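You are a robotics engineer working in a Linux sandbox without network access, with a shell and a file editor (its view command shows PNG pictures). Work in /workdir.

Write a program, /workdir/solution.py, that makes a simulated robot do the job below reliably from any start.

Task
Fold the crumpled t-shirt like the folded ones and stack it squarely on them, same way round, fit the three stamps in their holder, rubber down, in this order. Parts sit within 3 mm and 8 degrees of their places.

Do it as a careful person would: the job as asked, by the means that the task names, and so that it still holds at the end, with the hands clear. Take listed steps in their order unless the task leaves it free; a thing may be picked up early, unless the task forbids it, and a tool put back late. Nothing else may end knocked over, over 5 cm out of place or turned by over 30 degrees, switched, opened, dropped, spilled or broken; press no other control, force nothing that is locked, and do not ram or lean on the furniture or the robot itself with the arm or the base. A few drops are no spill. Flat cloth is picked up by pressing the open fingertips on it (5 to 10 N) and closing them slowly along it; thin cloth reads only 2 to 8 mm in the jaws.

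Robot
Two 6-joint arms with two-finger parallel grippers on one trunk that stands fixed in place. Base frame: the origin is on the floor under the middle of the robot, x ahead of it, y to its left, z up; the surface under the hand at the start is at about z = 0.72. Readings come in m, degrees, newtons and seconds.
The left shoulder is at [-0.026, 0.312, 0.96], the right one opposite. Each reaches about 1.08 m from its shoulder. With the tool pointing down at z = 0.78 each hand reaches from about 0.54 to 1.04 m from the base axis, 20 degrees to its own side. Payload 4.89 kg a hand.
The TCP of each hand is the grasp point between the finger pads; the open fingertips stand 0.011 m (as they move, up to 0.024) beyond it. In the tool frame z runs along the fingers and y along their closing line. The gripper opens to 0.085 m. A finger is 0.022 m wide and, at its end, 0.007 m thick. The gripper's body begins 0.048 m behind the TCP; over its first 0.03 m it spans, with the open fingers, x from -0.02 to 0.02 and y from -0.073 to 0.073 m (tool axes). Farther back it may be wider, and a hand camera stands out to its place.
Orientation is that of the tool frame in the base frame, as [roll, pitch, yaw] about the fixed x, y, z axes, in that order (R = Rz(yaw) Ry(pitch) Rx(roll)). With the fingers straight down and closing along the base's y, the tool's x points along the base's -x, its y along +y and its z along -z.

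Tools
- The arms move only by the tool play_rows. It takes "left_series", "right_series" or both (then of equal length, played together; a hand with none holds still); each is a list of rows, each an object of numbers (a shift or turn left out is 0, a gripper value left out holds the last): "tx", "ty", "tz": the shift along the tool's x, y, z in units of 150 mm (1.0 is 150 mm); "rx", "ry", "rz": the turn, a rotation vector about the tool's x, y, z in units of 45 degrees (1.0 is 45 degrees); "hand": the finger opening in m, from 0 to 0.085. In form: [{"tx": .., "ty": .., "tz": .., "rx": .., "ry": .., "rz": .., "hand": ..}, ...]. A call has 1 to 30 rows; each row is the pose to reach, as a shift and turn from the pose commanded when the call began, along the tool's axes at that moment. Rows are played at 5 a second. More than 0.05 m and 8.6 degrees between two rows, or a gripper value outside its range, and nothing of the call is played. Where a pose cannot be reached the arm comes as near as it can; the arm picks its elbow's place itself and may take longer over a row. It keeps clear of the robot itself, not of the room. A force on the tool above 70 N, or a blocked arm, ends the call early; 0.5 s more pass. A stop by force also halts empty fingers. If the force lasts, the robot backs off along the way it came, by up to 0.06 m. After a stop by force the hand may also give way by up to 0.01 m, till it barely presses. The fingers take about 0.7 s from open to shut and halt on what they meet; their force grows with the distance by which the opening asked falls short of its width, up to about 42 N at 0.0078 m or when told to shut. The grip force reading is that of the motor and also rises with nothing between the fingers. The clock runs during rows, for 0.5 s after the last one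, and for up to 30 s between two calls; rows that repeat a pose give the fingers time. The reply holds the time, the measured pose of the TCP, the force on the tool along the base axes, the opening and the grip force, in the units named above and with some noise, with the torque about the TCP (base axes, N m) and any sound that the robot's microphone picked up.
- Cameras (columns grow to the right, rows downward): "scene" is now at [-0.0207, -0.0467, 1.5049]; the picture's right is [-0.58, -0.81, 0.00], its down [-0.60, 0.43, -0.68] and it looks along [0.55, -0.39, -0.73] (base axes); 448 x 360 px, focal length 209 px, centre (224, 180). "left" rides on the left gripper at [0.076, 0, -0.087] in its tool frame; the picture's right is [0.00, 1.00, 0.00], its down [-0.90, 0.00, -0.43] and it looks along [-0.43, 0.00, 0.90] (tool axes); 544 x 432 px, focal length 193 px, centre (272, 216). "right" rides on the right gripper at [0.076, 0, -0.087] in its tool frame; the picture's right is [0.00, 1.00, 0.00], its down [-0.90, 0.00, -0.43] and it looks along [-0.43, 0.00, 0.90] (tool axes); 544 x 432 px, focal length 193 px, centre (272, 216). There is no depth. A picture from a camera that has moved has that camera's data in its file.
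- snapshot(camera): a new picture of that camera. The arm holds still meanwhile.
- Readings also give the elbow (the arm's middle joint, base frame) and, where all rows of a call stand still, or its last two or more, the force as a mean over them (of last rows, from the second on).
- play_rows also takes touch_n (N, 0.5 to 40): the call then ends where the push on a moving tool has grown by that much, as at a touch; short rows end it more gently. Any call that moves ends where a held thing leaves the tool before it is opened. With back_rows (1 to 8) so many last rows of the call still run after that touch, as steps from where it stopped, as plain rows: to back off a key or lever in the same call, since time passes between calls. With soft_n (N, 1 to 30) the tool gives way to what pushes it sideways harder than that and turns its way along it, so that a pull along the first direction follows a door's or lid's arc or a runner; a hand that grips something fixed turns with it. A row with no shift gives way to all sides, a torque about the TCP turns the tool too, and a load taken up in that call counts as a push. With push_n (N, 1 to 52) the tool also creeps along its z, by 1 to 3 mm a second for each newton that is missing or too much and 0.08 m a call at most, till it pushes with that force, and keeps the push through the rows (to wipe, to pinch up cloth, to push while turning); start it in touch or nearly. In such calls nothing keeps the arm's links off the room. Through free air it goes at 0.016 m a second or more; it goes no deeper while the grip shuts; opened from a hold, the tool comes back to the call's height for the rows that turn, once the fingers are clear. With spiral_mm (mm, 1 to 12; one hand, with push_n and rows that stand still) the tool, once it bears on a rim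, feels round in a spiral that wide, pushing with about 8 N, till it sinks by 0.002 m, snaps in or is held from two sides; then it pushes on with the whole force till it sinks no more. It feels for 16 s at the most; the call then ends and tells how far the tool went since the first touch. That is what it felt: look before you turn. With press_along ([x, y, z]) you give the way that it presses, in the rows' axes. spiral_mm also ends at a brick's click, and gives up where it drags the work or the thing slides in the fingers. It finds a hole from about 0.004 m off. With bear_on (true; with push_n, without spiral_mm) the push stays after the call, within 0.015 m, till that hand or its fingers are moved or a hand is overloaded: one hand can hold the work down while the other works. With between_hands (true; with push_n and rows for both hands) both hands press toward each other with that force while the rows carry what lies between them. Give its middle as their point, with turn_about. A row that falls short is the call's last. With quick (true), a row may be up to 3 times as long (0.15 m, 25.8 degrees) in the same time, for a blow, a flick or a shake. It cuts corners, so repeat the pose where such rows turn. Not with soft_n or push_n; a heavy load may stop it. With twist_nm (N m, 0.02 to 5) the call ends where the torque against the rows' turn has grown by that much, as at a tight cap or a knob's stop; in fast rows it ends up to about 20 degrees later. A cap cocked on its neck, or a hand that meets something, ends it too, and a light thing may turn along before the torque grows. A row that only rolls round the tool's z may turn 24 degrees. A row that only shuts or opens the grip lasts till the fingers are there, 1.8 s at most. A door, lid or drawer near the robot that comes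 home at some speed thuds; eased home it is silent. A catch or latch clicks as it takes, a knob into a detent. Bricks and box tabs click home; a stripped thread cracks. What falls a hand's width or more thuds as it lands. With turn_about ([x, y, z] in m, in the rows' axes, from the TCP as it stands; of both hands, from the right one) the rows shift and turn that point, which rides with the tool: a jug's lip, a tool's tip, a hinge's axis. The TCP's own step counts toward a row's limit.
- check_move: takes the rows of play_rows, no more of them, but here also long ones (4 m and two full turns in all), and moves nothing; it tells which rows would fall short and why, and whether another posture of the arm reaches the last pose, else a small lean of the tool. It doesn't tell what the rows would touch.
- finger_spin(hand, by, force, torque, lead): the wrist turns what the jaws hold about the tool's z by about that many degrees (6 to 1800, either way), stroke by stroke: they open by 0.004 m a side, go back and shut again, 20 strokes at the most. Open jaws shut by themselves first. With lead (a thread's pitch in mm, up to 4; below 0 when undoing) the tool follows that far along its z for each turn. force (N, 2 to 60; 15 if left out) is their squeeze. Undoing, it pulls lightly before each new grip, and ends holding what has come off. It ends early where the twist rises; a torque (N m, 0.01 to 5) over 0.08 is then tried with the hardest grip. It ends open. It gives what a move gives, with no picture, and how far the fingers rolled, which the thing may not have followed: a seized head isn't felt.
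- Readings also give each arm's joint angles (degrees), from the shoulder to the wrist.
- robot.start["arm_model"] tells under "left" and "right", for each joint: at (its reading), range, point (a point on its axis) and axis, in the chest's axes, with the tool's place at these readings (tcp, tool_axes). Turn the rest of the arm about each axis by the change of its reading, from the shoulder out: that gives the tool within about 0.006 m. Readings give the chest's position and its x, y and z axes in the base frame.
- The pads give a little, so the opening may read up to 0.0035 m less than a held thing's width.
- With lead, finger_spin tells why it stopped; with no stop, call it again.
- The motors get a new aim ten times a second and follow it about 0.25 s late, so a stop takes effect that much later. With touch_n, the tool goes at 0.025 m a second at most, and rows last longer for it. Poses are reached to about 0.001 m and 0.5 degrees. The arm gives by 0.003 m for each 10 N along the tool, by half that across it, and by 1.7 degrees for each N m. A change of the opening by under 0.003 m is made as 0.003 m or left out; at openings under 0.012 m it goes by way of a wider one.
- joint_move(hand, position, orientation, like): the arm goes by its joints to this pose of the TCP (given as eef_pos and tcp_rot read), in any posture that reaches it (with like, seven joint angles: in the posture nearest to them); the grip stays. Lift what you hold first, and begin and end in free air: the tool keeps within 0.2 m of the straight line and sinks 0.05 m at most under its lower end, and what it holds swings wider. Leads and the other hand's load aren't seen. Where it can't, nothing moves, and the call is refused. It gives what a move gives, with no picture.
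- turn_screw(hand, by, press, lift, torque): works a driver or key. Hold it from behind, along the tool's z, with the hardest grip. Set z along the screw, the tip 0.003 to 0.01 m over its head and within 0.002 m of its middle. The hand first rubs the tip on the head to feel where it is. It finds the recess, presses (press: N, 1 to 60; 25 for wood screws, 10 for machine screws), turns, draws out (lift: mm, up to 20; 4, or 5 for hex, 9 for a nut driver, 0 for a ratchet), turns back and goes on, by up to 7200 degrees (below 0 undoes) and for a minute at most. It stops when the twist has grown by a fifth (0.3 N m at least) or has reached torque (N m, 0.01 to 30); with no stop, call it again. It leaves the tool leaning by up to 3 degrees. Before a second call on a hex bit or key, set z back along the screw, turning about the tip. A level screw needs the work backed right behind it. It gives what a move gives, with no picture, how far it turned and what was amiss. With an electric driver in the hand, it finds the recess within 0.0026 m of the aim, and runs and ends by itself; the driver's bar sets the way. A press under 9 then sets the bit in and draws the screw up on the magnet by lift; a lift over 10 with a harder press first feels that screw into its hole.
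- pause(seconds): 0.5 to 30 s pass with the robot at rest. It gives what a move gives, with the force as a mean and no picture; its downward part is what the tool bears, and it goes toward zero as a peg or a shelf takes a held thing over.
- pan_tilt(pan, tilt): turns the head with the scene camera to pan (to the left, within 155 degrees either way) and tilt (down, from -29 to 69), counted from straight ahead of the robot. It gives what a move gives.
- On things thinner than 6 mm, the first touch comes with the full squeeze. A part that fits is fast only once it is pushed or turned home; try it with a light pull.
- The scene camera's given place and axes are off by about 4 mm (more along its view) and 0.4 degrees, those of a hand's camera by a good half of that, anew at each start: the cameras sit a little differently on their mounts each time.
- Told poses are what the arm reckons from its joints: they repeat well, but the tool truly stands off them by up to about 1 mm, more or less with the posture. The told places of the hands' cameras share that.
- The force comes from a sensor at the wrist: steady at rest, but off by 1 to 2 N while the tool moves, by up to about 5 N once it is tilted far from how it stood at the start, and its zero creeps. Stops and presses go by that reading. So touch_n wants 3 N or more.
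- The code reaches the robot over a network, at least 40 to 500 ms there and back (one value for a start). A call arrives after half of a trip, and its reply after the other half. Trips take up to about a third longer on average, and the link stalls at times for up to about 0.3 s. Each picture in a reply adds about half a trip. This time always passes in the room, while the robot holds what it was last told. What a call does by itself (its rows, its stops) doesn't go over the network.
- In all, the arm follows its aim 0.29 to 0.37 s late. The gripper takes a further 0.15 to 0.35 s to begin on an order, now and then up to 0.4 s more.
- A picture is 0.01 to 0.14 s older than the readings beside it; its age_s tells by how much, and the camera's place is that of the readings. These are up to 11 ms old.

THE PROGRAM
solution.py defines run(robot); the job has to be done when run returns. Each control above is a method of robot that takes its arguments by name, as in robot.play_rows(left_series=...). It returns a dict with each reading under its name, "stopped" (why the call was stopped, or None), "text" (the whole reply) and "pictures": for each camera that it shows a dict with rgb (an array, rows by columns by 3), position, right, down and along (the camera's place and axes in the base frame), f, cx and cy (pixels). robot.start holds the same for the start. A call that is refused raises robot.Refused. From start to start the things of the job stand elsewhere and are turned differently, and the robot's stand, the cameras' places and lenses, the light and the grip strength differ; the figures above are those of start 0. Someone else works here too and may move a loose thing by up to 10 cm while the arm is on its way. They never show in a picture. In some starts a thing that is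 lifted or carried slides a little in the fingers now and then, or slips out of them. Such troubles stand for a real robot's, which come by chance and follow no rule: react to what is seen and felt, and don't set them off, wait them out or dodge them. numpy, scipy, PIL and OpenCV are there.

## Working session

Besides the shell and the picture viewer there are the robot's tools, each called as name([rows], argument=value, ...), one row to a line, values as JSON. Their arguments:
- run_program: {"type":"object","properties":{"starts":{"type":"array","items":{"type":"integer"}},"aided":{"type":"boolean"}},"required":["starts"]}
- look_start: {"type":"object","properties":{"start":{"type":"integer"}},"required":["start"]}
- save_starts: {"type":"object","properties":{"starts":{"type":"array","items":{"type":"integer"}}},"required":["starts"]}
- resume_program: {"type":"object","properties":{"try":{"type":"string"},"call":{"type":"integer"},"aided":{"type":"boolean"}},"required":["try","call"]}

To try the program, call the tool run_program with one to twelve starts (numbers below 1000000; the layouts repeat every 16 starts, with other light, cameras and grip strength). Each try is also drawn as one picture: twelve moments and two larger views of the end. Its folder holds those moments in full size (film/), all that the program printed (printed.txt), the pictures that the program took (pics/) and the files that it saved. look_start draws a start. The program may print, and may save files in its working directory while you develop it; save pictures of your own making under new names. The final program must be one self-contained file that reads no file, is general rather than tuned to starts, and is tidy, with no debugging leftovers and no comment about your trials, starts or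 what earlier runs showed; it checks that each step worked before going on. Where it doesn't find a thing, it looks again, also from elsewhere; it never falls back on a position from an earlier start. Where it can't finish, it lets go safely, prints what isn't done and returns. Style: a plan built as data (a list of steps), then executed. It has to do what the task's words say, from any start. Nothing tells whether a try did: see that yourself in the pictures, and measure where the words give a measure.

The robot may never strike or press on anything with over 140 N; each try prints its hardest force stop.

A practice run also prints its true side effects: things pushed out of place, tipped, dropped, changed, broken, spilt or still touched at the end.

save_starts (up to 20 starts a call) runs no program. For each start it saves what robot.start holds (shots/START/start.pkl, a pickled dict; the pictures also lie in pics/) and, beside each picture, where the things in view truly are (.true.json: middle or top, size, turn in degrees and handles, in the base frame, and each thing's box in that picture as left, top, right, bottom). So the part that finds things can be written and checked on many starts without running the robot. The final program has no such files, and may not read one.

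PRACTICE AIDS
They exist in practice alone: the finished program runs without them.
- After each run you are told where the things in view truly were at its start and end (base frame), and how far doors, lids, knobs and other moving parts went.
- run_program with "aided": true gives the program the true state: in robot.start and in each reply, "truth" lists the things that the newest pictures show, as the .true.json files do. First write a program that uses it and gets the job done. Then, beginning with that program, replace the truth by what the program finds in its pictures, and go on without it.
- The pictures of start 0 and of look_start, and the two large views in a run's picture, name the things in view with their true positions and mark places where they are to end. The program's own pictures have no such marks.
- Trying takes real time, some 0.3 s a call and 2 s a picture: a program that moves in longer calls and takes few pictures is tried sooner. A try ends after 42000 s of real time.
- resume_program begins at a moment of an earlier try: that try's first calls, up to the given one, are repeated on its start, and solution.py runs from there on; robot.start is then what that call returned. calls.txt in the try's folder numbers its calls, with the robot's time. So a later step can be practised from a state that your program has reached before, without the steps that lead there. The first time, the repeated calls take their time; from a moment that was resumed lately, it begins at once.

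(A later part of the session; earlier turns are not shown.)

View /workdir/tmp/a.png

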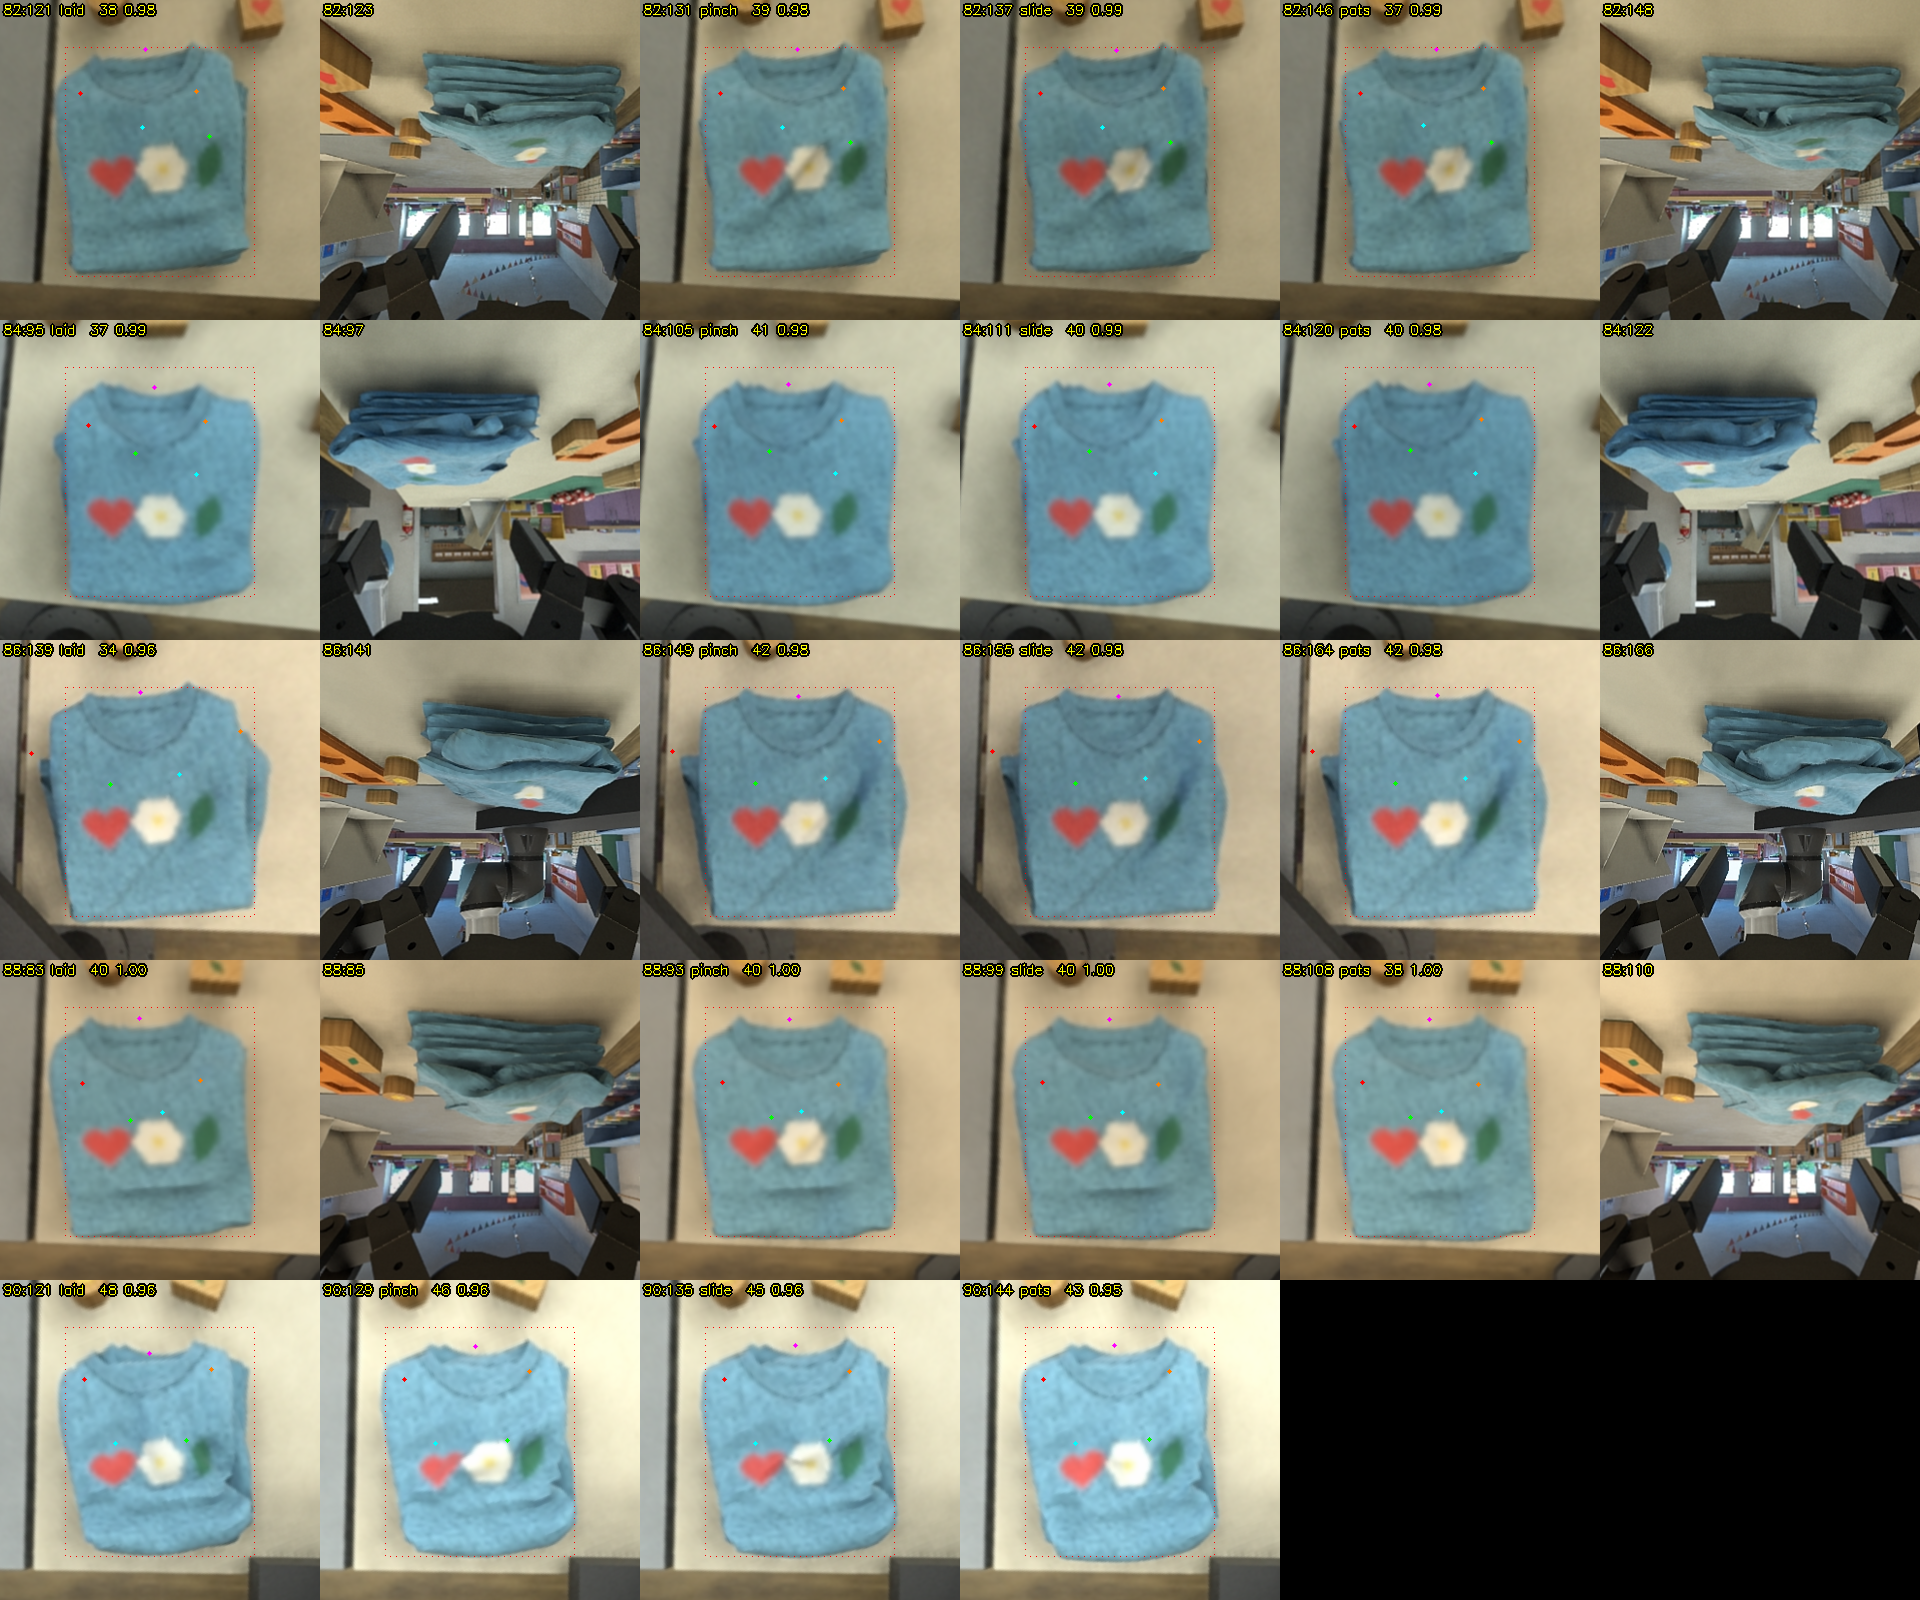

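```bash
cd /workdir; cat dev/dbg.py | head -80; grep -n "out of reach" runs/026_start89/log.txt | cut -c1-200 | head; sed -n 1,70p runs/026_start89/log.txt | cut -c1-220
```

```text
# ---- dev harness
import time, json, traceback, inspect
LOG=open('log.txt','w'); T0=time.time(); CAP=100
np.set_printoptions(precision=3,suppress=True,linewidth=200)
def log(*a,**k): print(*a,file=LOG,flush=True)
HEAPS={0:(.462,-.886),1:(.362,-.058),2:(.385,-.039),3:(.429,-.774),4:(.363,-.822),5:(.376,-.895),6:(.852,-.318),7:(.39,-.868),8:(.392,-.117),9:(.364,-.062),10:(.344,-.027),11:(.424,-.176),12:(.462,-.009),13:(.355,-.019),14:(.41,-.075),15:(.326,-.047)}
SKIP={'play_rows','f','call','snapshot','view','play','move','travel','run','run0','<module>','<listcomp>','<genexpr>','<lambda>','where','w'}
def where(n=2):
    f=inspect.currentframe().f_back; out=[]
    while f and len(out)<n and f.f_code.co_name not in('run0','run'):
        if f.f_code.co_name not in SKIP: out.append(f.f_code.co_name)
        f=f.f_back
    return '-'.join(out[::-1])
class Spy:
    def __init__(s,robot):
        s.r=robot; s.start=robot.start; s.Refused=robot.Refused; s.n=0; s.true={}; s.note(s.start); s.last=s.start
    def note(s,r):
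        for t in r.get('truth',[]):
            if t['name']=='folded blue t-shirt' and t['centre'][2]<.74: continue
            s.true[t['name']]=t
    def layout(s):
        c=s.true['blue t-shirt']['centre'][:2]; return min(HEAPS,key=lambda k:norm(vec(*HEAPS[k])-c))
    def __getattr__(s,name):
        def f(**k):
            t=time.time()
            if t-T0>CAP*60: raise RuntimeError('time cap')
            try: r=getattr(s.r,name)(**k)
            except s.Refused as e: log('REFUSED',name,e); raise
            s.n+=1; s.note(r)
            if 'left_eef_pos' in r: s.last=r
            if name=='check_move': return r
            if name=='snapshot':
                sh=s.true.get('blue t-shirt'); tag=where()
                log(s.n,'snap',k['camera'],tag,*([sh.get('lies_open'),sh.get('top_z')] if sh else []))
                p=dict(r['pictures'][k['camera']]); fn='s%03d_%s_%s'%(s.n,k['camera'],tag)
                cv2.imwrite(fn+'.png',p.pop('rgb')[:,:,::-1]); p={a:np.array(b).tolist() for a,b in p.items()}
                if sh and 'own_corners' in sh: p['own']=sh['own_corners']+[sh['neck']]
                p['gap']=s.last.get(k['camera']+'_finger_gap',0); p['joints']=[s.last[h+'_eef_pos']+s.last[h+'_tcp_rot'] for h in HANDS]; json.dump(s.true,open('true%03d.json'%s.n,'w'))
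                json.dump(p,open(fn+'.json','w')); return r
            log(s.n,where(1),*['%s=%s'%(a.replace('_series','')[:5],b if 'series' not in a else len(b)) for a,b in k.items() if a!='quick'],'real %.0f'%(time.time()-t),'t',r.get('t'),(r.get('stopped') or '').replace('stopped in row','STOP').replace('the force on the tool changed by as much as was asked','touch').split('; the commanded')[0][:110],
              *['%s %s F%s g%s/%s'%(h[0],r.get(h+'_eef_pos'),r.get(h+'_contact_force'),r.get(h+'_finger_gap'),r.get(h+'_grasp_force')) for h in HANDS if h+'_series' in k])
            extra=[l for l in r['text'].split('\n') if l and not l.startswith(('t:','left_','right_','chest','head','left joints','right joints','stopped in'))]
            if extra: log('     ',extra)
            return r
        return f
Worker_check=Worker.check_cloth_unmoved
def traced(fn,show):
    def w(*a,**k):
        t=time.process_time(); r=fn(*a,**k); log('  #',where(1),fn.__name__,show(r,*a),'cpu %.1f'%(time.process_time()-t)); return r
    return w
def why(room,poses):
    P={**PARKED,**poses}; T={'apart':arms_apart(P['left'],P['right'])}
    for h,p in poses.items():
        st=posture(h,p).stretch; m=arm_margin(room,h,p)
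        T.update({h[0]+'far':STRETCH_LIMIT+.01-st,h[0]+'near':st-STRETCH_LEAST,h[0]+'roll':.002*(ROLL_LIMIT-abs(roll(h,p))),h[0]+'self':clear_of_itself(arm_links(h,p)),h[0]+'tall':np.where(m<arm_margin(None,h,p),m,1.)})
    return ','.join('%s@%.1f:%.0f'%(k,T[k].argmin()/BETWEEN,T[k].min()*1000) for k in sorted(T,key=lambda k:T[k].min())[:2])
best_way=traced(best_way,lambda r,room,*a:'%.3f %s %s'%(r.margin,why(room,r.poses),{h:(p[0,:4].round(2).tolist(),p[-1].round(2).tolist()) for h,p in r.poses.items()}))
Cloth.find=traced(Cloth.find,lambda r,c,sh,*a:'%s %.2f %s area %.2f print %s'%([k for k,v in globals().items() if v is sh],r.share,r.place,c.area/SHIRT_AREA,bool(c.print)))
Cloth.packet=traced(Cloth.packet,lambda r,c:r and '%.2f %s area %.4f'%(r.share,r.place,c.area))
agreed_place=traced(agreed_place,lambda r,p,s:'%s from %s'%(r.round(4).tolist(),np.round(p,4).tolist()))
stacking_way=traced(stacking_way,lambda r,w,*a:'%.3f %s %s'%(r.margin,why(w.room,r.poses),{h:p[::4].round(2).tolist() for h,p in r.poses.items()}))
places_to_fold=traced(places_to_fold,lambda r,*a:'%s %s'%(r[0][0],r[1][[0,-1]]))
folding_margins=traced(folding_margins,lambda r,*a:'%.3f'%r.max())
lowest_path=traced(lowest_path,lambda r,w,s,a,b:'%s %s %s %.3f %s'%(a,r[0],b,r[1],w.stamps_near))
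run0=run; print0=print
def print(*a,**k):
    if 'file' not in k: log('PRINT',*a)
    print0(*a,**k)
def setup(spy): pass
def run(robot):
    global SPY
    SPY=Spy(robot)
    try: setup(SPY); run0(SPY)
    except Exception: log(traceback.format_exc()); print0('CRASH')
241:      ['right hand out of reach, approached as far as the arm can: row 19 (row 19: the arm would meet the other arm; short by 0.022 m and 1.0 degrees)']
242:PRINT spread the shirt out on its face: a move ended early (out of reach)
249:      ['right hand out of reach, approached as far as the arm can: row 19 (row 19: the arm would meet the other arm; short by 0.009 m and 1.0 degrees)']
250:PRINT spread the shirt out on its face: a move ended early (out of reach)
257:      ['right hand out of reach, approached as far as the arm can: row 19 (row 19: the arm would meet the other arm; short by 0.023 m and 2.0 degrees)']
258:PRINT spread the shirt out on its face: a move ended early (out of reach)
265:      ['right hand out of reach, approached as far as the arm can: row 22 (row 22: the arm would meet the other arm; short by 0.024 m and 2.0 degrees)']
266:PRINT spread the shirt out on its face: a move ended early (out of reach)
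273:      ['right hand out of reach, approached as far as the arm can: row 18 (row 18: the arm would meet the other arm; short by 0.004 m and 0.0 degrees)']
274:PRINT spread the shirt out on its face: a move ended early (out of reach)
1 survey left=13 right=13 real 9 t 4.1  l [0.4, 0.8, 1.2798] F[-0.2, -0.5, 0.1] g0.0851/0.0 r [0.4012, -0.7997, 1.2797] F[0.3, 0.9, -0.4] g0.0851/0.1
2 snap left survey 0.21 0.838
3 snap right survey 0.21 0.838
4 survey pan=0 tilt=55 real 3 t 5.7 
5 snap scene survey 0.21 0.838
6 survey left=4 right=4 real 6 t 8.1  l [0.6204, 0.7196, 1.2206] F[-0.1, 0.3, -0.3] g0.0851/0.2 r [0.6194, -0.7208, 1.2198] F[0.9, 0.9, 1.0] g0.0851/0.1
7 snap left survey 0.21 0.838
8 snap right survey 0.21 0.838
9 survey left=6 right=6 real 6 t 11.0  l [0.6197, 0.2509, 1.2493] F[0.1, 0.1, -0.3] g0.0851/0.0 r [0.6202, -0.25, 1.2503] F[0.8, 0.4, 0.0] g0.0851/0.0
10 snap left survey 0.21 0.838
11 snap right survey 0.21 0.838
12 survey left=4 right=4 real 6 t 13.6  l [0.4207, 0.2192, 1.2803] F[-0.2, -0.2, 0.0] g0.0851/0.1 r [0.4194, -0.2202, 1.2807] F[0.1, 1.3, 0.3] g0.0851/0.1
13 snap left survey 0.21 0.838
14 snap right survey 0.21 0.838
15 look left=9 right=9 real 7 t 17.3  l [0.337, 0.7086, 1.0873] F[0.2, -0.1, -0.3] g0.0851/0.2 r [0.0203, -0.7698, 1.2011] F[-0.1, 0.3, 0.3] g0.0851/0.0
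16 snap left find_pile-look 0.21 0.838
  # find_pile packet 1.00 [0.441 0.709 0.506] area 0.0353 cpu 0.0
  # all_steps folding_margins -0.002 cpu 13.4
  # all_steps folding_margins -0.004 cpu 9.3
  # all_steps folding_margins -0.005 cpu 9.0
  # survey places_to_fold [  0.29   -0.02  232.185] [-0.013 -0.024] cpu 37.2
17 look left=4 right=4 real 69 t 49.6  l [0.6111, 0.7097, 1.0125] F[-0.3, 0.2, -0.2] g0.0851/0.0 r [0.0205, -0.7699, 1.2001] F[-0.2, 0.8, 1.2] g0.0851/0.1
18 snap left find_holder-look 0.21 0.838
19 look_closely left=4 right=4 real 4 t 52.1  l [0.6815, 0.7044, 0.848] F[0.1, 0.0, 0.1] g0.0851/0.1 r [0.0195, -0.7704, 1.1998] F[0.3, 0.9, 0.7] g0.0851/0.0
20 snap left find_holder-look_closely 0.21 0.838
21 look_closely left=12 right=12 real 6 t 55.3  l [0.5285, 0.7048, 0.848] F[0.0, 0.0, 0.4] g0.0851/0.1 r [0.0196, -0.77, 1.2] F[-0.2, 0.6, 0.6] g0.0851/0.1
22 snap left find_holder-look_closely 0.21 0.838
  # find_holder agreed_place [0.6043, 0.7003, 359.7373] from [[0.6055, 0.7038, 359.7517], [0.6032, 0.6969, 359.7228]] cpu 0.0
23 look left=10 right=10 real 5 t 58.3  l [0.5544, 0.7, 1.0016] F[0.0, 0.4, -0.4] g0.0851/0.0 r [0.0198, -0.7701, 1.1999] F[0.0, 0.3, 0.5] g0.0851/0.1
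24 snap left find_stamp-look 0.21 0.838
25 look_closely left=6 right=6 real 4 t 60.4  l [0.4246, 0.5982, 0.8678] F[-0.1, 0.3, 0.2] g0.0851/0.1 r [0.0204, -0.7701, 1.1999] F[0.8, -0.1, 0.1] g0.0851/0.0
26 snap left find_stamp-look_closely 0.21 0.838
27 look_closely left=12 right=12 real 7 t 63.6  l [0.4245, 0.4468, 0.8669] F[0.1, 0.1, 0.2] g0.0851/0.0 r [0.0199, -0.7696, 1.2002] F[0.6, 0.7, 0.6] g0.0851/0.0
28 snap left find_stamp-look_closely 0.21 0.838
  # find_stamp agreed_place [0.4235, 0.5176, 26.2412] from [[0.4202, 0.5186, 26.2496], [0.4268, 0.5166, 26.2329]] cpu 0.0
29 look left=7 right=7 real 6 t 66.8  l [0.5241, 0.7412, 1.0022] F[-0.2, 0.2, -0.4] g0.0851/0.0 r [0.0199, -0.7705, 1.1998] F[0.1, 0.2, 0.8] g0.0851/0.0
30 snap left find_stamp-look 0.21 0.838
31 look_closely left=6 right=6 real 4 t 68.9  l [0.5239, 0.8175, 0.8671] F[0.0, -0.2, 0.2] g0.0851/0.0 r [0.0199, -0.7696, 1.2006] F[0.1, 0.3, 0.5] g0.0851/0.1
32 snap left find_stamp-look_closely 0.21 0.838
33 look_closely left=12 right=12 real 8 t 72.9  l [0.5242, 0.6671, 0.8661] F[-0.4, -0.1, 0.0] g0.0851/0.1 r [0.02, -0.7705, 1.1999] F[0.1, 0.8, 0.0] g0.0851/0.1
34 snap left find_stamp-look_closely 0.21 0.838
  # find_stamp agreed_place [0.523, 0.7378, -0.0121] from [[0.5196, 0.7388, -0.0051], [0.5264, 0.7368, -0.0192]] cpu 0.0
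35 look left=7 right=7 real 5 t 75.2  l [0.5483, 0.4224, 1.0015] F[0.0, 0.1, -0.2] g0.0851/0.1 r [0.0203, -0.7694, 1.1997] F[-0.4, -0.3, 0.9] g0.0851/0.0
36 snap left find_stamp-look 0.21 0.838
37 look_closely left=7 right=7 real 6 t 77.5  l [0.5522, 0.3449, 0.8678] F[-0.9, -0.5, 0.7] g0.0851/0.1 r [0.0193, -0.7703, 1.1998] F[-0.1, 0.6, 0.3] g0.0851/0.0
38 snap left find_stamp-look_closely 0.21 0.838
39 look_closely left=12 right=12 real 7 t 80.8  l [0.5513, 0.4983, 0.8663] F[-0.5, 0.0, 0.1] g0.0851/0.0 r [0.0206, -0.7705, 1.2008] F[-0.1, 0.4, 0.6] g0.0851/0.1
40 snap left find_stamp-look_closely 0.21 0.838
  # find_stamp agreed_place [0.5495, 0.4182, 125.0885] from [[0.553, 0.4175, 125.0655], [0.5461, 0.4189, 125.1115]] cpu 0.0
  # all_steps folding_margins -0.008 cpu 15.5
  # all_steps folding_margins -0.008 cpu 6.5
  # all_steps folding_margins -0.008 cpu 6.4
  # make_room places_to_fold [  0.307   0.205 210.752] [-0.014 -0.016] cpu 42.5
41 look left=6 right=6 real 59 t 112.7  l [0.4261, 0.5202, 1.0022] F[0.2, -0.3, -0.6] g0.0851/0.1 r [0.0201, -0.7696, 1.1996] F[0.3, 0.8, 0.4] g0.0851/0.0
42 snap left find_stamp-look 0.21 0.838
43 look_closely left=6 right=6 real 6 t 115.0  l [0.4252, 0.5974, 0.8672] F[-0.1, -0.1, 0.9] g0.0851/0.1 r [0.02, -0.7696, 1.1996] F[-0.3, 0.9, 0.2] g0.0851/0.0
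44 snap left find_stamp-look_closely 0.21 0.838
45 look_closely left=12 right=12 real 7 t 118.2  l [0.4249, 0.4456, 0.8673] F[-1.0, 0.1, 0.0] g0.0851/0.0 r [0.0198, -0.7706, 1.2005] F[0.0, 0.0, -0.2] g0.0851/0.0
46 snap left find_stamp-look_closely 0.21 0.838
  # find_stamp agreed_place [0.424, 0.5173, 26.1817] from [[0.4207, 0.518, 26.3022], [0.4273, 0.5165, 26.0612]] cpu 0.0
  # stamp_way lowest_path [0.424 0.517] [0.614 0.617] [0.604 0.916] 0.746 {'square': [array([0.425, 0.521])], 'round': [array([0.526, 0.741])], 'oblong': [array([0.551, 0.422])]} cpu 0.0
  # stamp_way best_way 0.090 lnear@0.0:90,ltall@2.2:95 {'left': ([0.42, 0.52, 0.76, 26.18], [0.6, 0.92, 0.76, -0.26, 0.0, 0.0])} cpu 0.2
47 grip_stamp left=10 right=10 real 6 t 121.2  l [0.4244, 0.5175, 0.8026] F[-0.5, -0.2, 0.1] g0.0584/0.1 r [0.0202, -0.7694, 1.1999] F[-0.1, 0.6, -0.1] g0.0851/0.1
48 snap left move_stamp-grip_stamp 0.21 0.838
49 grip_stamp left=3 real 4 t 122.7  l [0.4245, 0.5176, 0.7807] F[-0.2, 0.4, 0.6] g0.0584/0.1
50 grip_stamp left=5 touch=7 real 5 t 124.5  l [0.4239, 0.5174, 0.7576] F[-0.2, 0.0, 0.3] g0.0584/0.1
51 grip_stamp left=1 real 4 t 125.7  l [0.4239, 0.5173, 0.7578] F[-0.1, -0.2, 0.9] g0.0439/33.2
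52 carry left=16 real 16 t 129.5  l [0.6052, 0.9153, 0.7763] F[-0.6, -0.1, 0.0] g0.0439/33.2
53 set_down left=10 touch=5 real 9 t 132.0 STOP 10 (left hand): touch l [0.6042, 0.9156, 0.7577] F[0.2, -0.4, 0.3] g0.0439/33.2
54 release left=5 real 5 t 134.2  l [0.604, 0.9156, 0.8484] F[-0.3, 0.2, -0.7] g0.0581/0.1
```

```bash
cd /workdir; cat src/a_base.py
```

```text
import contextlib
import itertools
from collections import Counter, namedtuple

import cv2
import numpy as np
from scipy import ndimage
from scipy.spatial import cKDTree
from scipy.spatial.transform import Rotation

HANDS = ("left", "right")
TABLE_Z = 0.72
OPEN, EMPTY_GAP = 0.085, 0.0006


class Setback(Exception):
    """An action did not work out; the scene has to be looked at anew."""


class Spoilt(Setback):
    """What earlier steps had achieved is lost."""


# ---------------------------------------------------------------- geometry

def vec(*numbers):
    return np.array(numbers, float)


def norm(v):
    return np.linalg.norm(v, axis=-1)


def unit(v):
    v = np.asarray(v, float)
    return v / np.maximum(norm(v), 1e-9)[..., None]


def dot(a, b):
    return np.einsum("...i,...i", a, b)[..., None]


def heading(degrees):
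    angle = np.radians(degrees)
    return np.stack([np.cos(angle), np.sin(angle)], -1)


def level(degrees):
    return np.concatenate([heading(degrees), np.zeros(np.shape(degrees) + (1,))], -1)


def bearing(v):
    v = np.asarray(v)
    return np.degrees(np.arctan2(v[..., 1], v[..., 0]))


def wrap(degrees, period=360.0):
    return (degrees + period / 2) % period - period / 2


def turned(points, degrees):
    points = np.asarray(points, float)
    c, s = np.cos(np.radians(degrees)), np.sin(np.radians(degrees))
    x, y = points[..., 0], points[..., 1]
    return np.stack([c * x - s * y, s * x + c * y], -1)


def placed(points, place):
    """Points of a flat thing's own frame in the base frame; place is (x, y, degrees)."""
    place = np.asarray(place, float)
    return turned(points, place[..., 2]) + place[..., :2]


def unplaced(points, place):
    return turned(np.asarray(points) - place[:2], -place[2])


def mirrored(side):
    """The outline that has this side and its mirror image."""
    return np.vstack([side, np.multiply(side[::-1], (1, -1))])


def other(hand):
    return HANDS[hand == "left"]


# ---------------------------------------------------------------- the arms' build
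# A pose is (x, y, z, yaw, lean x, lean y). At yaw 0 the fingers close along the base's y;
# the lean, in degrees, is the way in which they point off the vertical.

SIDE = {"left": 1.0, "right": -1.0}
ARM_FOOT = {hand: vec(0.06, 0.42 * SIDE[hand]) for hand in HANDS}
SHOULDER_Z, UPPER_ARM, FOREARM = 0.96, 0.425, 0.392
WRIST_ASIDE, WRIST_AHEAD, TOOL_LENGTH = 0.134, 0.1, 0.242
STRETCH_LIMIT = 0.80
STRETCH_LEAST = 0.165
ROLL_LIMIT = 163.0
LINK_RADII = vec(0.02, 0.02, 0.037, 0.041, 0.045, 0.045, 0.09, 0.05, 0.097)
TRUNK = np.array([[(0.14, -0.55, 0.785), (0.14, 0.55, 0.785)], [(-0.086, 0, 0.8), (-0.086, 0, 1.5)]])
TRUNK_RADII = vec(0.035, 0.07)


def pose(xy, z, yaw=0.0, lean=(0.0, 0.0)):
    xy, lean = np.asarray(xy, float), np.asarray(lean, float)
    return np.stack(np.broadcast_arrays(xy[..., 0], xy[..., 1], z, yaw, lean[..., 0], lean[..., 1]), -1)


def raised(p, by):
    return p + vec(0, 0, by, 0, 0, 0)


def tool_axes(p):
    tilt = Rotation.from_rotvec([p[5], -p[4], 0], degrees=True)
    return (tilt * Rotation.from_euler("z", p[3], degrees=True)).as_matrix() @ np.diag([-1.0, 1.0, -1.0])


def pointing(p):
    tilt = np.radians(norm(p[..., 4:]))[..., None]
    return np.concatenate([unit(p[..., 4:]) * np.sin(tilt), -np.cos(tilt)], -1)


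def fingertip(gap):
    """How far the fingertips stand beyond the TCP at this opening."""
    return 0.011 + 0.94 * (np.sqrt(0.05715 ** 2 - (gap / 2 - 0.005) ** 2) - 0.0431)


Posture = namedtuple("Posture", "stretch swing joints")


def posture(hand, p):
    """How far the arm is stretched and swung at poses p, and its joints from the TCP to the elbow."""
    along = pointing(p)
    wrist = p[..., :3] - TOOL_LENGTH * along
    out = wrist[..., :2] - ARM_FOOT[hand]
    swing = bearing(out) + SIDE[hand] * np.degrees(np.arcsin(WRIST_ASIDE / np.maximum(norm(out), WRIST_ASIDE)))
    aside = level(swing - 90 * SIDE[hand])
    knuckle = wrist - WRIST_AHEAD * SIDE[hand] * unit(np.cross(aside, along))
    forearm_end = knuckle - WRIST_ASIDE * aside
    shoulder = np.append(ARM_FOOT[hand], SHOULDER_Z)
    stretch = norm(forearm_end - shoulder)
    line = unit(forearm_end - shoulder)
    ahead = np.minimum((stretch ** 2 + UPPER_ARM ** 2 - FOREARM ** 2) / (2 * stretch), UPPER_ARM)[..., None]
    elbow = shoulder + ahead * line + np.sqrt(UPPER_ARM ** 2 - ahead ** 2) * SIDE[hand] * np.cross(aside, line)
    return Posture(stretch, swing, np.stack([p[..., :3], wrist, knuckle, forearm_end, elbow], -2))


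def within_reach(hand, p):
    """The poses p, leaning outwards or inwards as far as it takes to reach them."""
    p = np.array(p, float)
    outwards, most = unit(p[..., :2] - ARM_FOOT[hand]), np.interp(p[..., 2], (0.77, 0.8, 1.05), (35, 55, 80))
    for _ in range(24):
        stretch, lean = posture(hand, p).stretch, np.sum(p[..., 4:] * outwards, -1)
        far, near = (stretch > STRETCH_LIMIT - 0.01) & (lean < most), (stretch < STRETCH_LEAST + 0.015) & (lean > -25)
        if not np.any(far | near):
            break
        p[..., 4:] += outwards * (5.0 * far - 5.0 * near)[..., None]
    return p


def reach_to(points):
    """The distance of points from the foot of the nearer arm."""
    return np.min([norm(points - foot) for foot in ARM_FOOT.values()], 0)


def roll(hand, p):
    """The last joint's turn from the middle of its range."""
    return p[..., 3] - posture(hand, p).swing


def arm_links(hand, p):
    """The ends of capsules that cover the arm, from the jaws and the camera to the shoulder."""
    _, swing, joints = posture(hand, p)
    tcp, wrist, knuckle, forearm_end, elbow = np.moveaxis(joints, -2, 0)
    along, aside, back = pointing(p), level(swing - 90 * SIDE[hand]), level(p[..., 3] + 180)
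    back = unit(back - along * dot(back, along))
    jaws, lens, across = tcp - 0.03 * along, tcp - 0.1 * along, 0.05 * np.cross(along, back)
    shoulder = np.broadcast_to(np.append(ARM_FOOT[hand], SHOULDER_Z), tcp.shape)
    ends = [(jaws - across, jaws + across), (lens, lens + 0.075 * back), (tcp - 0.09 * along, wrist - 0.04 * along),
            (wrist, knuckle), (knuckle, forearm_end), (forearm_end, elbow), (elbow, elbow + 0.16 * aside),
            (elbow + 0.144 * aside, shoulder + 0.144 * aside), (shoulder + 0.135 * aside, shoulder)]
    return np.stack([np.stack(pair, -2) for pair in ends], -3)


def capsules_apart(first, first_radii, second, second_radii):
    """The least gap between two sets of capsules."""
    (a, a_end), (b, b_end) = np.moveaxis(first[..., None, :, :], -2, 0), np.moveaxis(second[..., None, :, :, :], -2, 0)
    u, v, w = a_end - a, b_end - b, a - b
    uu, vv, uv, uw, vw = dot(u, u), dot(v, v), dot(u, v), dot(u, w), dot(v, w)
    s = np.clip((uv * vw - vv * uw) / (uu * vv - uv ** 2 + 1e-12), 0, 1)
    t = np.clip((uv * s + vw) / vv, 0, 1)
    s = np.clip((uv * t - uw) / uu, 0, 1)
    return (norm(w + s * u - t * v) - first_radii[:, None] - second_radii).min((-1, -2))


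def arms_apart(left, right):
    return capsules_apart(arm_links("left", left), LINK_RADII, arm_links("right", right), LINK_RADII) - 0.018


def clear_of_itself(links):
    """The gap of an arm to the trunk, and of its hand to its own upper arm."""
    trunk = capsules_apart(links[..., :7, :, :], LINK_RADII[:7], TRUNK, TRUNK_RADII)
    own = capsules_apart(links[..., :3, :, :], LINK_RADII[:3], links[..., 7:, :, :], LINK_RADII[7:])
    return np.minimum(trunk, own) - 0.008


# ---------------------------------------------------------------- moving

ROW_TIME = 0.2
FAST, BRISK, GENTLE = 0.55, 0.35, 0.2

Leg = namedtuple("Leg", "poses speed gaps", defaults=(FAST, {}))


def grip_leg(hands, gap):
    return Leg({}, gaps={hand: gap for hand in hands})


class Arms:
    """Plays legs of motion, given as poses in the base frame, and keeps the newest readings."""

    def __init__(self, robot):
        self.robot = robot
        self.readings = robot.start
        self.balances = {}

    def call(self, control, **arguments):
        try:
            reply = getattr(self.robot, control)(**arguments)
        except self.robot.Refused as refusal:
            raise Setback(f"{control} was refused: {refusal}") from refusal
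        if "left_eef_pos" in reply:
            self.readings = reply
        return reply

    def snapshot(self, camera):
        return {**self.call("snapshot", camera=camera)["pictures"][camera], "balance": self.balances.get(camera, 0)}

    def gap(self, hand):
        return self.readings[hand + "_finger_gap"]

    def holds(self, hand):
        return self.gap(hand) > EMPTY_GAP and self.readings[hand + "_grasp_force"] > 1.5

    def force(self, hand):
        return vec(*self.readings[hand + "_contact_force"])

    def pose(self, hand):
        position = self.readings[hand + "_eef_pos"]
        axes = Rotation.from_euler("xyz", self.readings[hand + "_tcp_rot"], degrees=True).as_matrix()
        lean = unit(axes[:2, 2]) * np.degrees(np.arctan2(norm(axes[:2, 2]), -axes[2, 2]))
        upright = Rotation.from_rotvec([-lean[1], lean[0], 0], degrees=True).as_matrix() @ axes
        p = pose(position[:2], position[2], bearing(-upright[:2, 0]), lean)
        p[3] += wrap(roll(hand, p)) - roll(hand, p)
        return p

    def aim(self, hand):
        """The pose that the hand is told to hold: where it is, plus what the arm gives under a push."""
        push = self.force(hand)[2]
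        return raised(self.pose(hand), -0.0003 * push if push > 3 else 0.0)

    def rows(self, legs, quick):
        """The legs as rows for each hand; motion eases in and out wherever the hands rest."""
        hands = [hand for hand in HANDS if any(hand in leg.poses or hand in leg.gaps for leg in legs)]
        first = np.array([self.aim(hand) for hand in hands])
        here, stations = first, []
        for moving, group in itertools.groupby(legs, lambda leg: bool(leg.poses)):
            group = list(group)
            if not moving:
                stations += [(here, leg.gaps) for leg in group]
                continue
            knots, times = [here], [0.0]
            for leg in group:
                here = np.array([leg.poses.get(hand, p) for hand, p in zip(hands, here)])
                change = here - knots[-1]
                turn = (abs(change[:, 3]) + norm(change[:, 4:])).max() / (110.0 if quick else 40.0)
                times.append(times[-1] + max(norm(change[:, :3]).max() / leg.speed, turn, 1e-3))
                knots.append(here)
            paces = np.ones(int(np.ceil(times[-1] / ROW_TIME + 1.1)))
            paces[0], paces[-1] = 0.55, 0.35
            for time in np.cumsum(paces) / paces.sum() * times[-1]:
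                i = min(np.searchsorted(times, time), len(group)) - 1
                share = (time - times[i]) / (times[i + 1] - times[i])
                gaps = {hand: gap for leg in group[:i + 1] for hand, gap in leg.gaps.items()}
                stations.append((knots[i] + share * (knots[i + 1] - knots[i]), gaps))
        series = {}
        for k, hand in enumerate(hands):
            axes = tool_axes(first[k])
            series[hand + "_series"] = []
            for poses, gaps in stations:
                shift = axes.T @ (poses[k, :3] - first[k, :3]) / 0.15
                turn = Rotation.from_matrix(axes.T @ tool_axes(poses[k])).as_rotvec(degrees=True) / 45
                row = dict(zip(("tx", "ty", "tz", "rx", "ry", "rz"), np.round([*shift, *turn], 6).tolist()))
                if hand in gaps:
                    row["hand"] = float(gaps[hand])
                series[hand + "_series"].append(row)
        return series

    def play(self, *legs, **options):
        """Plays the legs in one call where they fit into one, and returns the last reply."""
        series = self.rows(legs, quick=not options)
        count = len(next(iter(series.values())))
        if count > 30:
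            if len(legs) == 1:
                halfway = {hand: (self.pose(hand) + p) / 2 for hand, p in legs[0].poses.items()}
                legs = (legs[0]._replace(poses=halfway), legs[0])
            reply = self.play(*legs[:len(legs) // 2], **options)
            return reply if cut_short(reply) else self.play(*legs[len(legs) // 2:], **options)
        if not options and any(long_rows(rows) for rows in series.values()):
            options = {"quick": True}
        return self.call("play_rows", **series, **options)


def long_rows(rows):
    steps = np.diff([[0.0] * 6] + [list(row.values())[:6] for row in rows], axis=0)
    return norm(steps[:, :3]).max() * 0.15 > 0.049 or norm(steps[:, 3:]).max() * 45 > 8.4


def cut_short(reply):
    return bool(reply["stopped"]) or "out of reach" in reply["text"]
```

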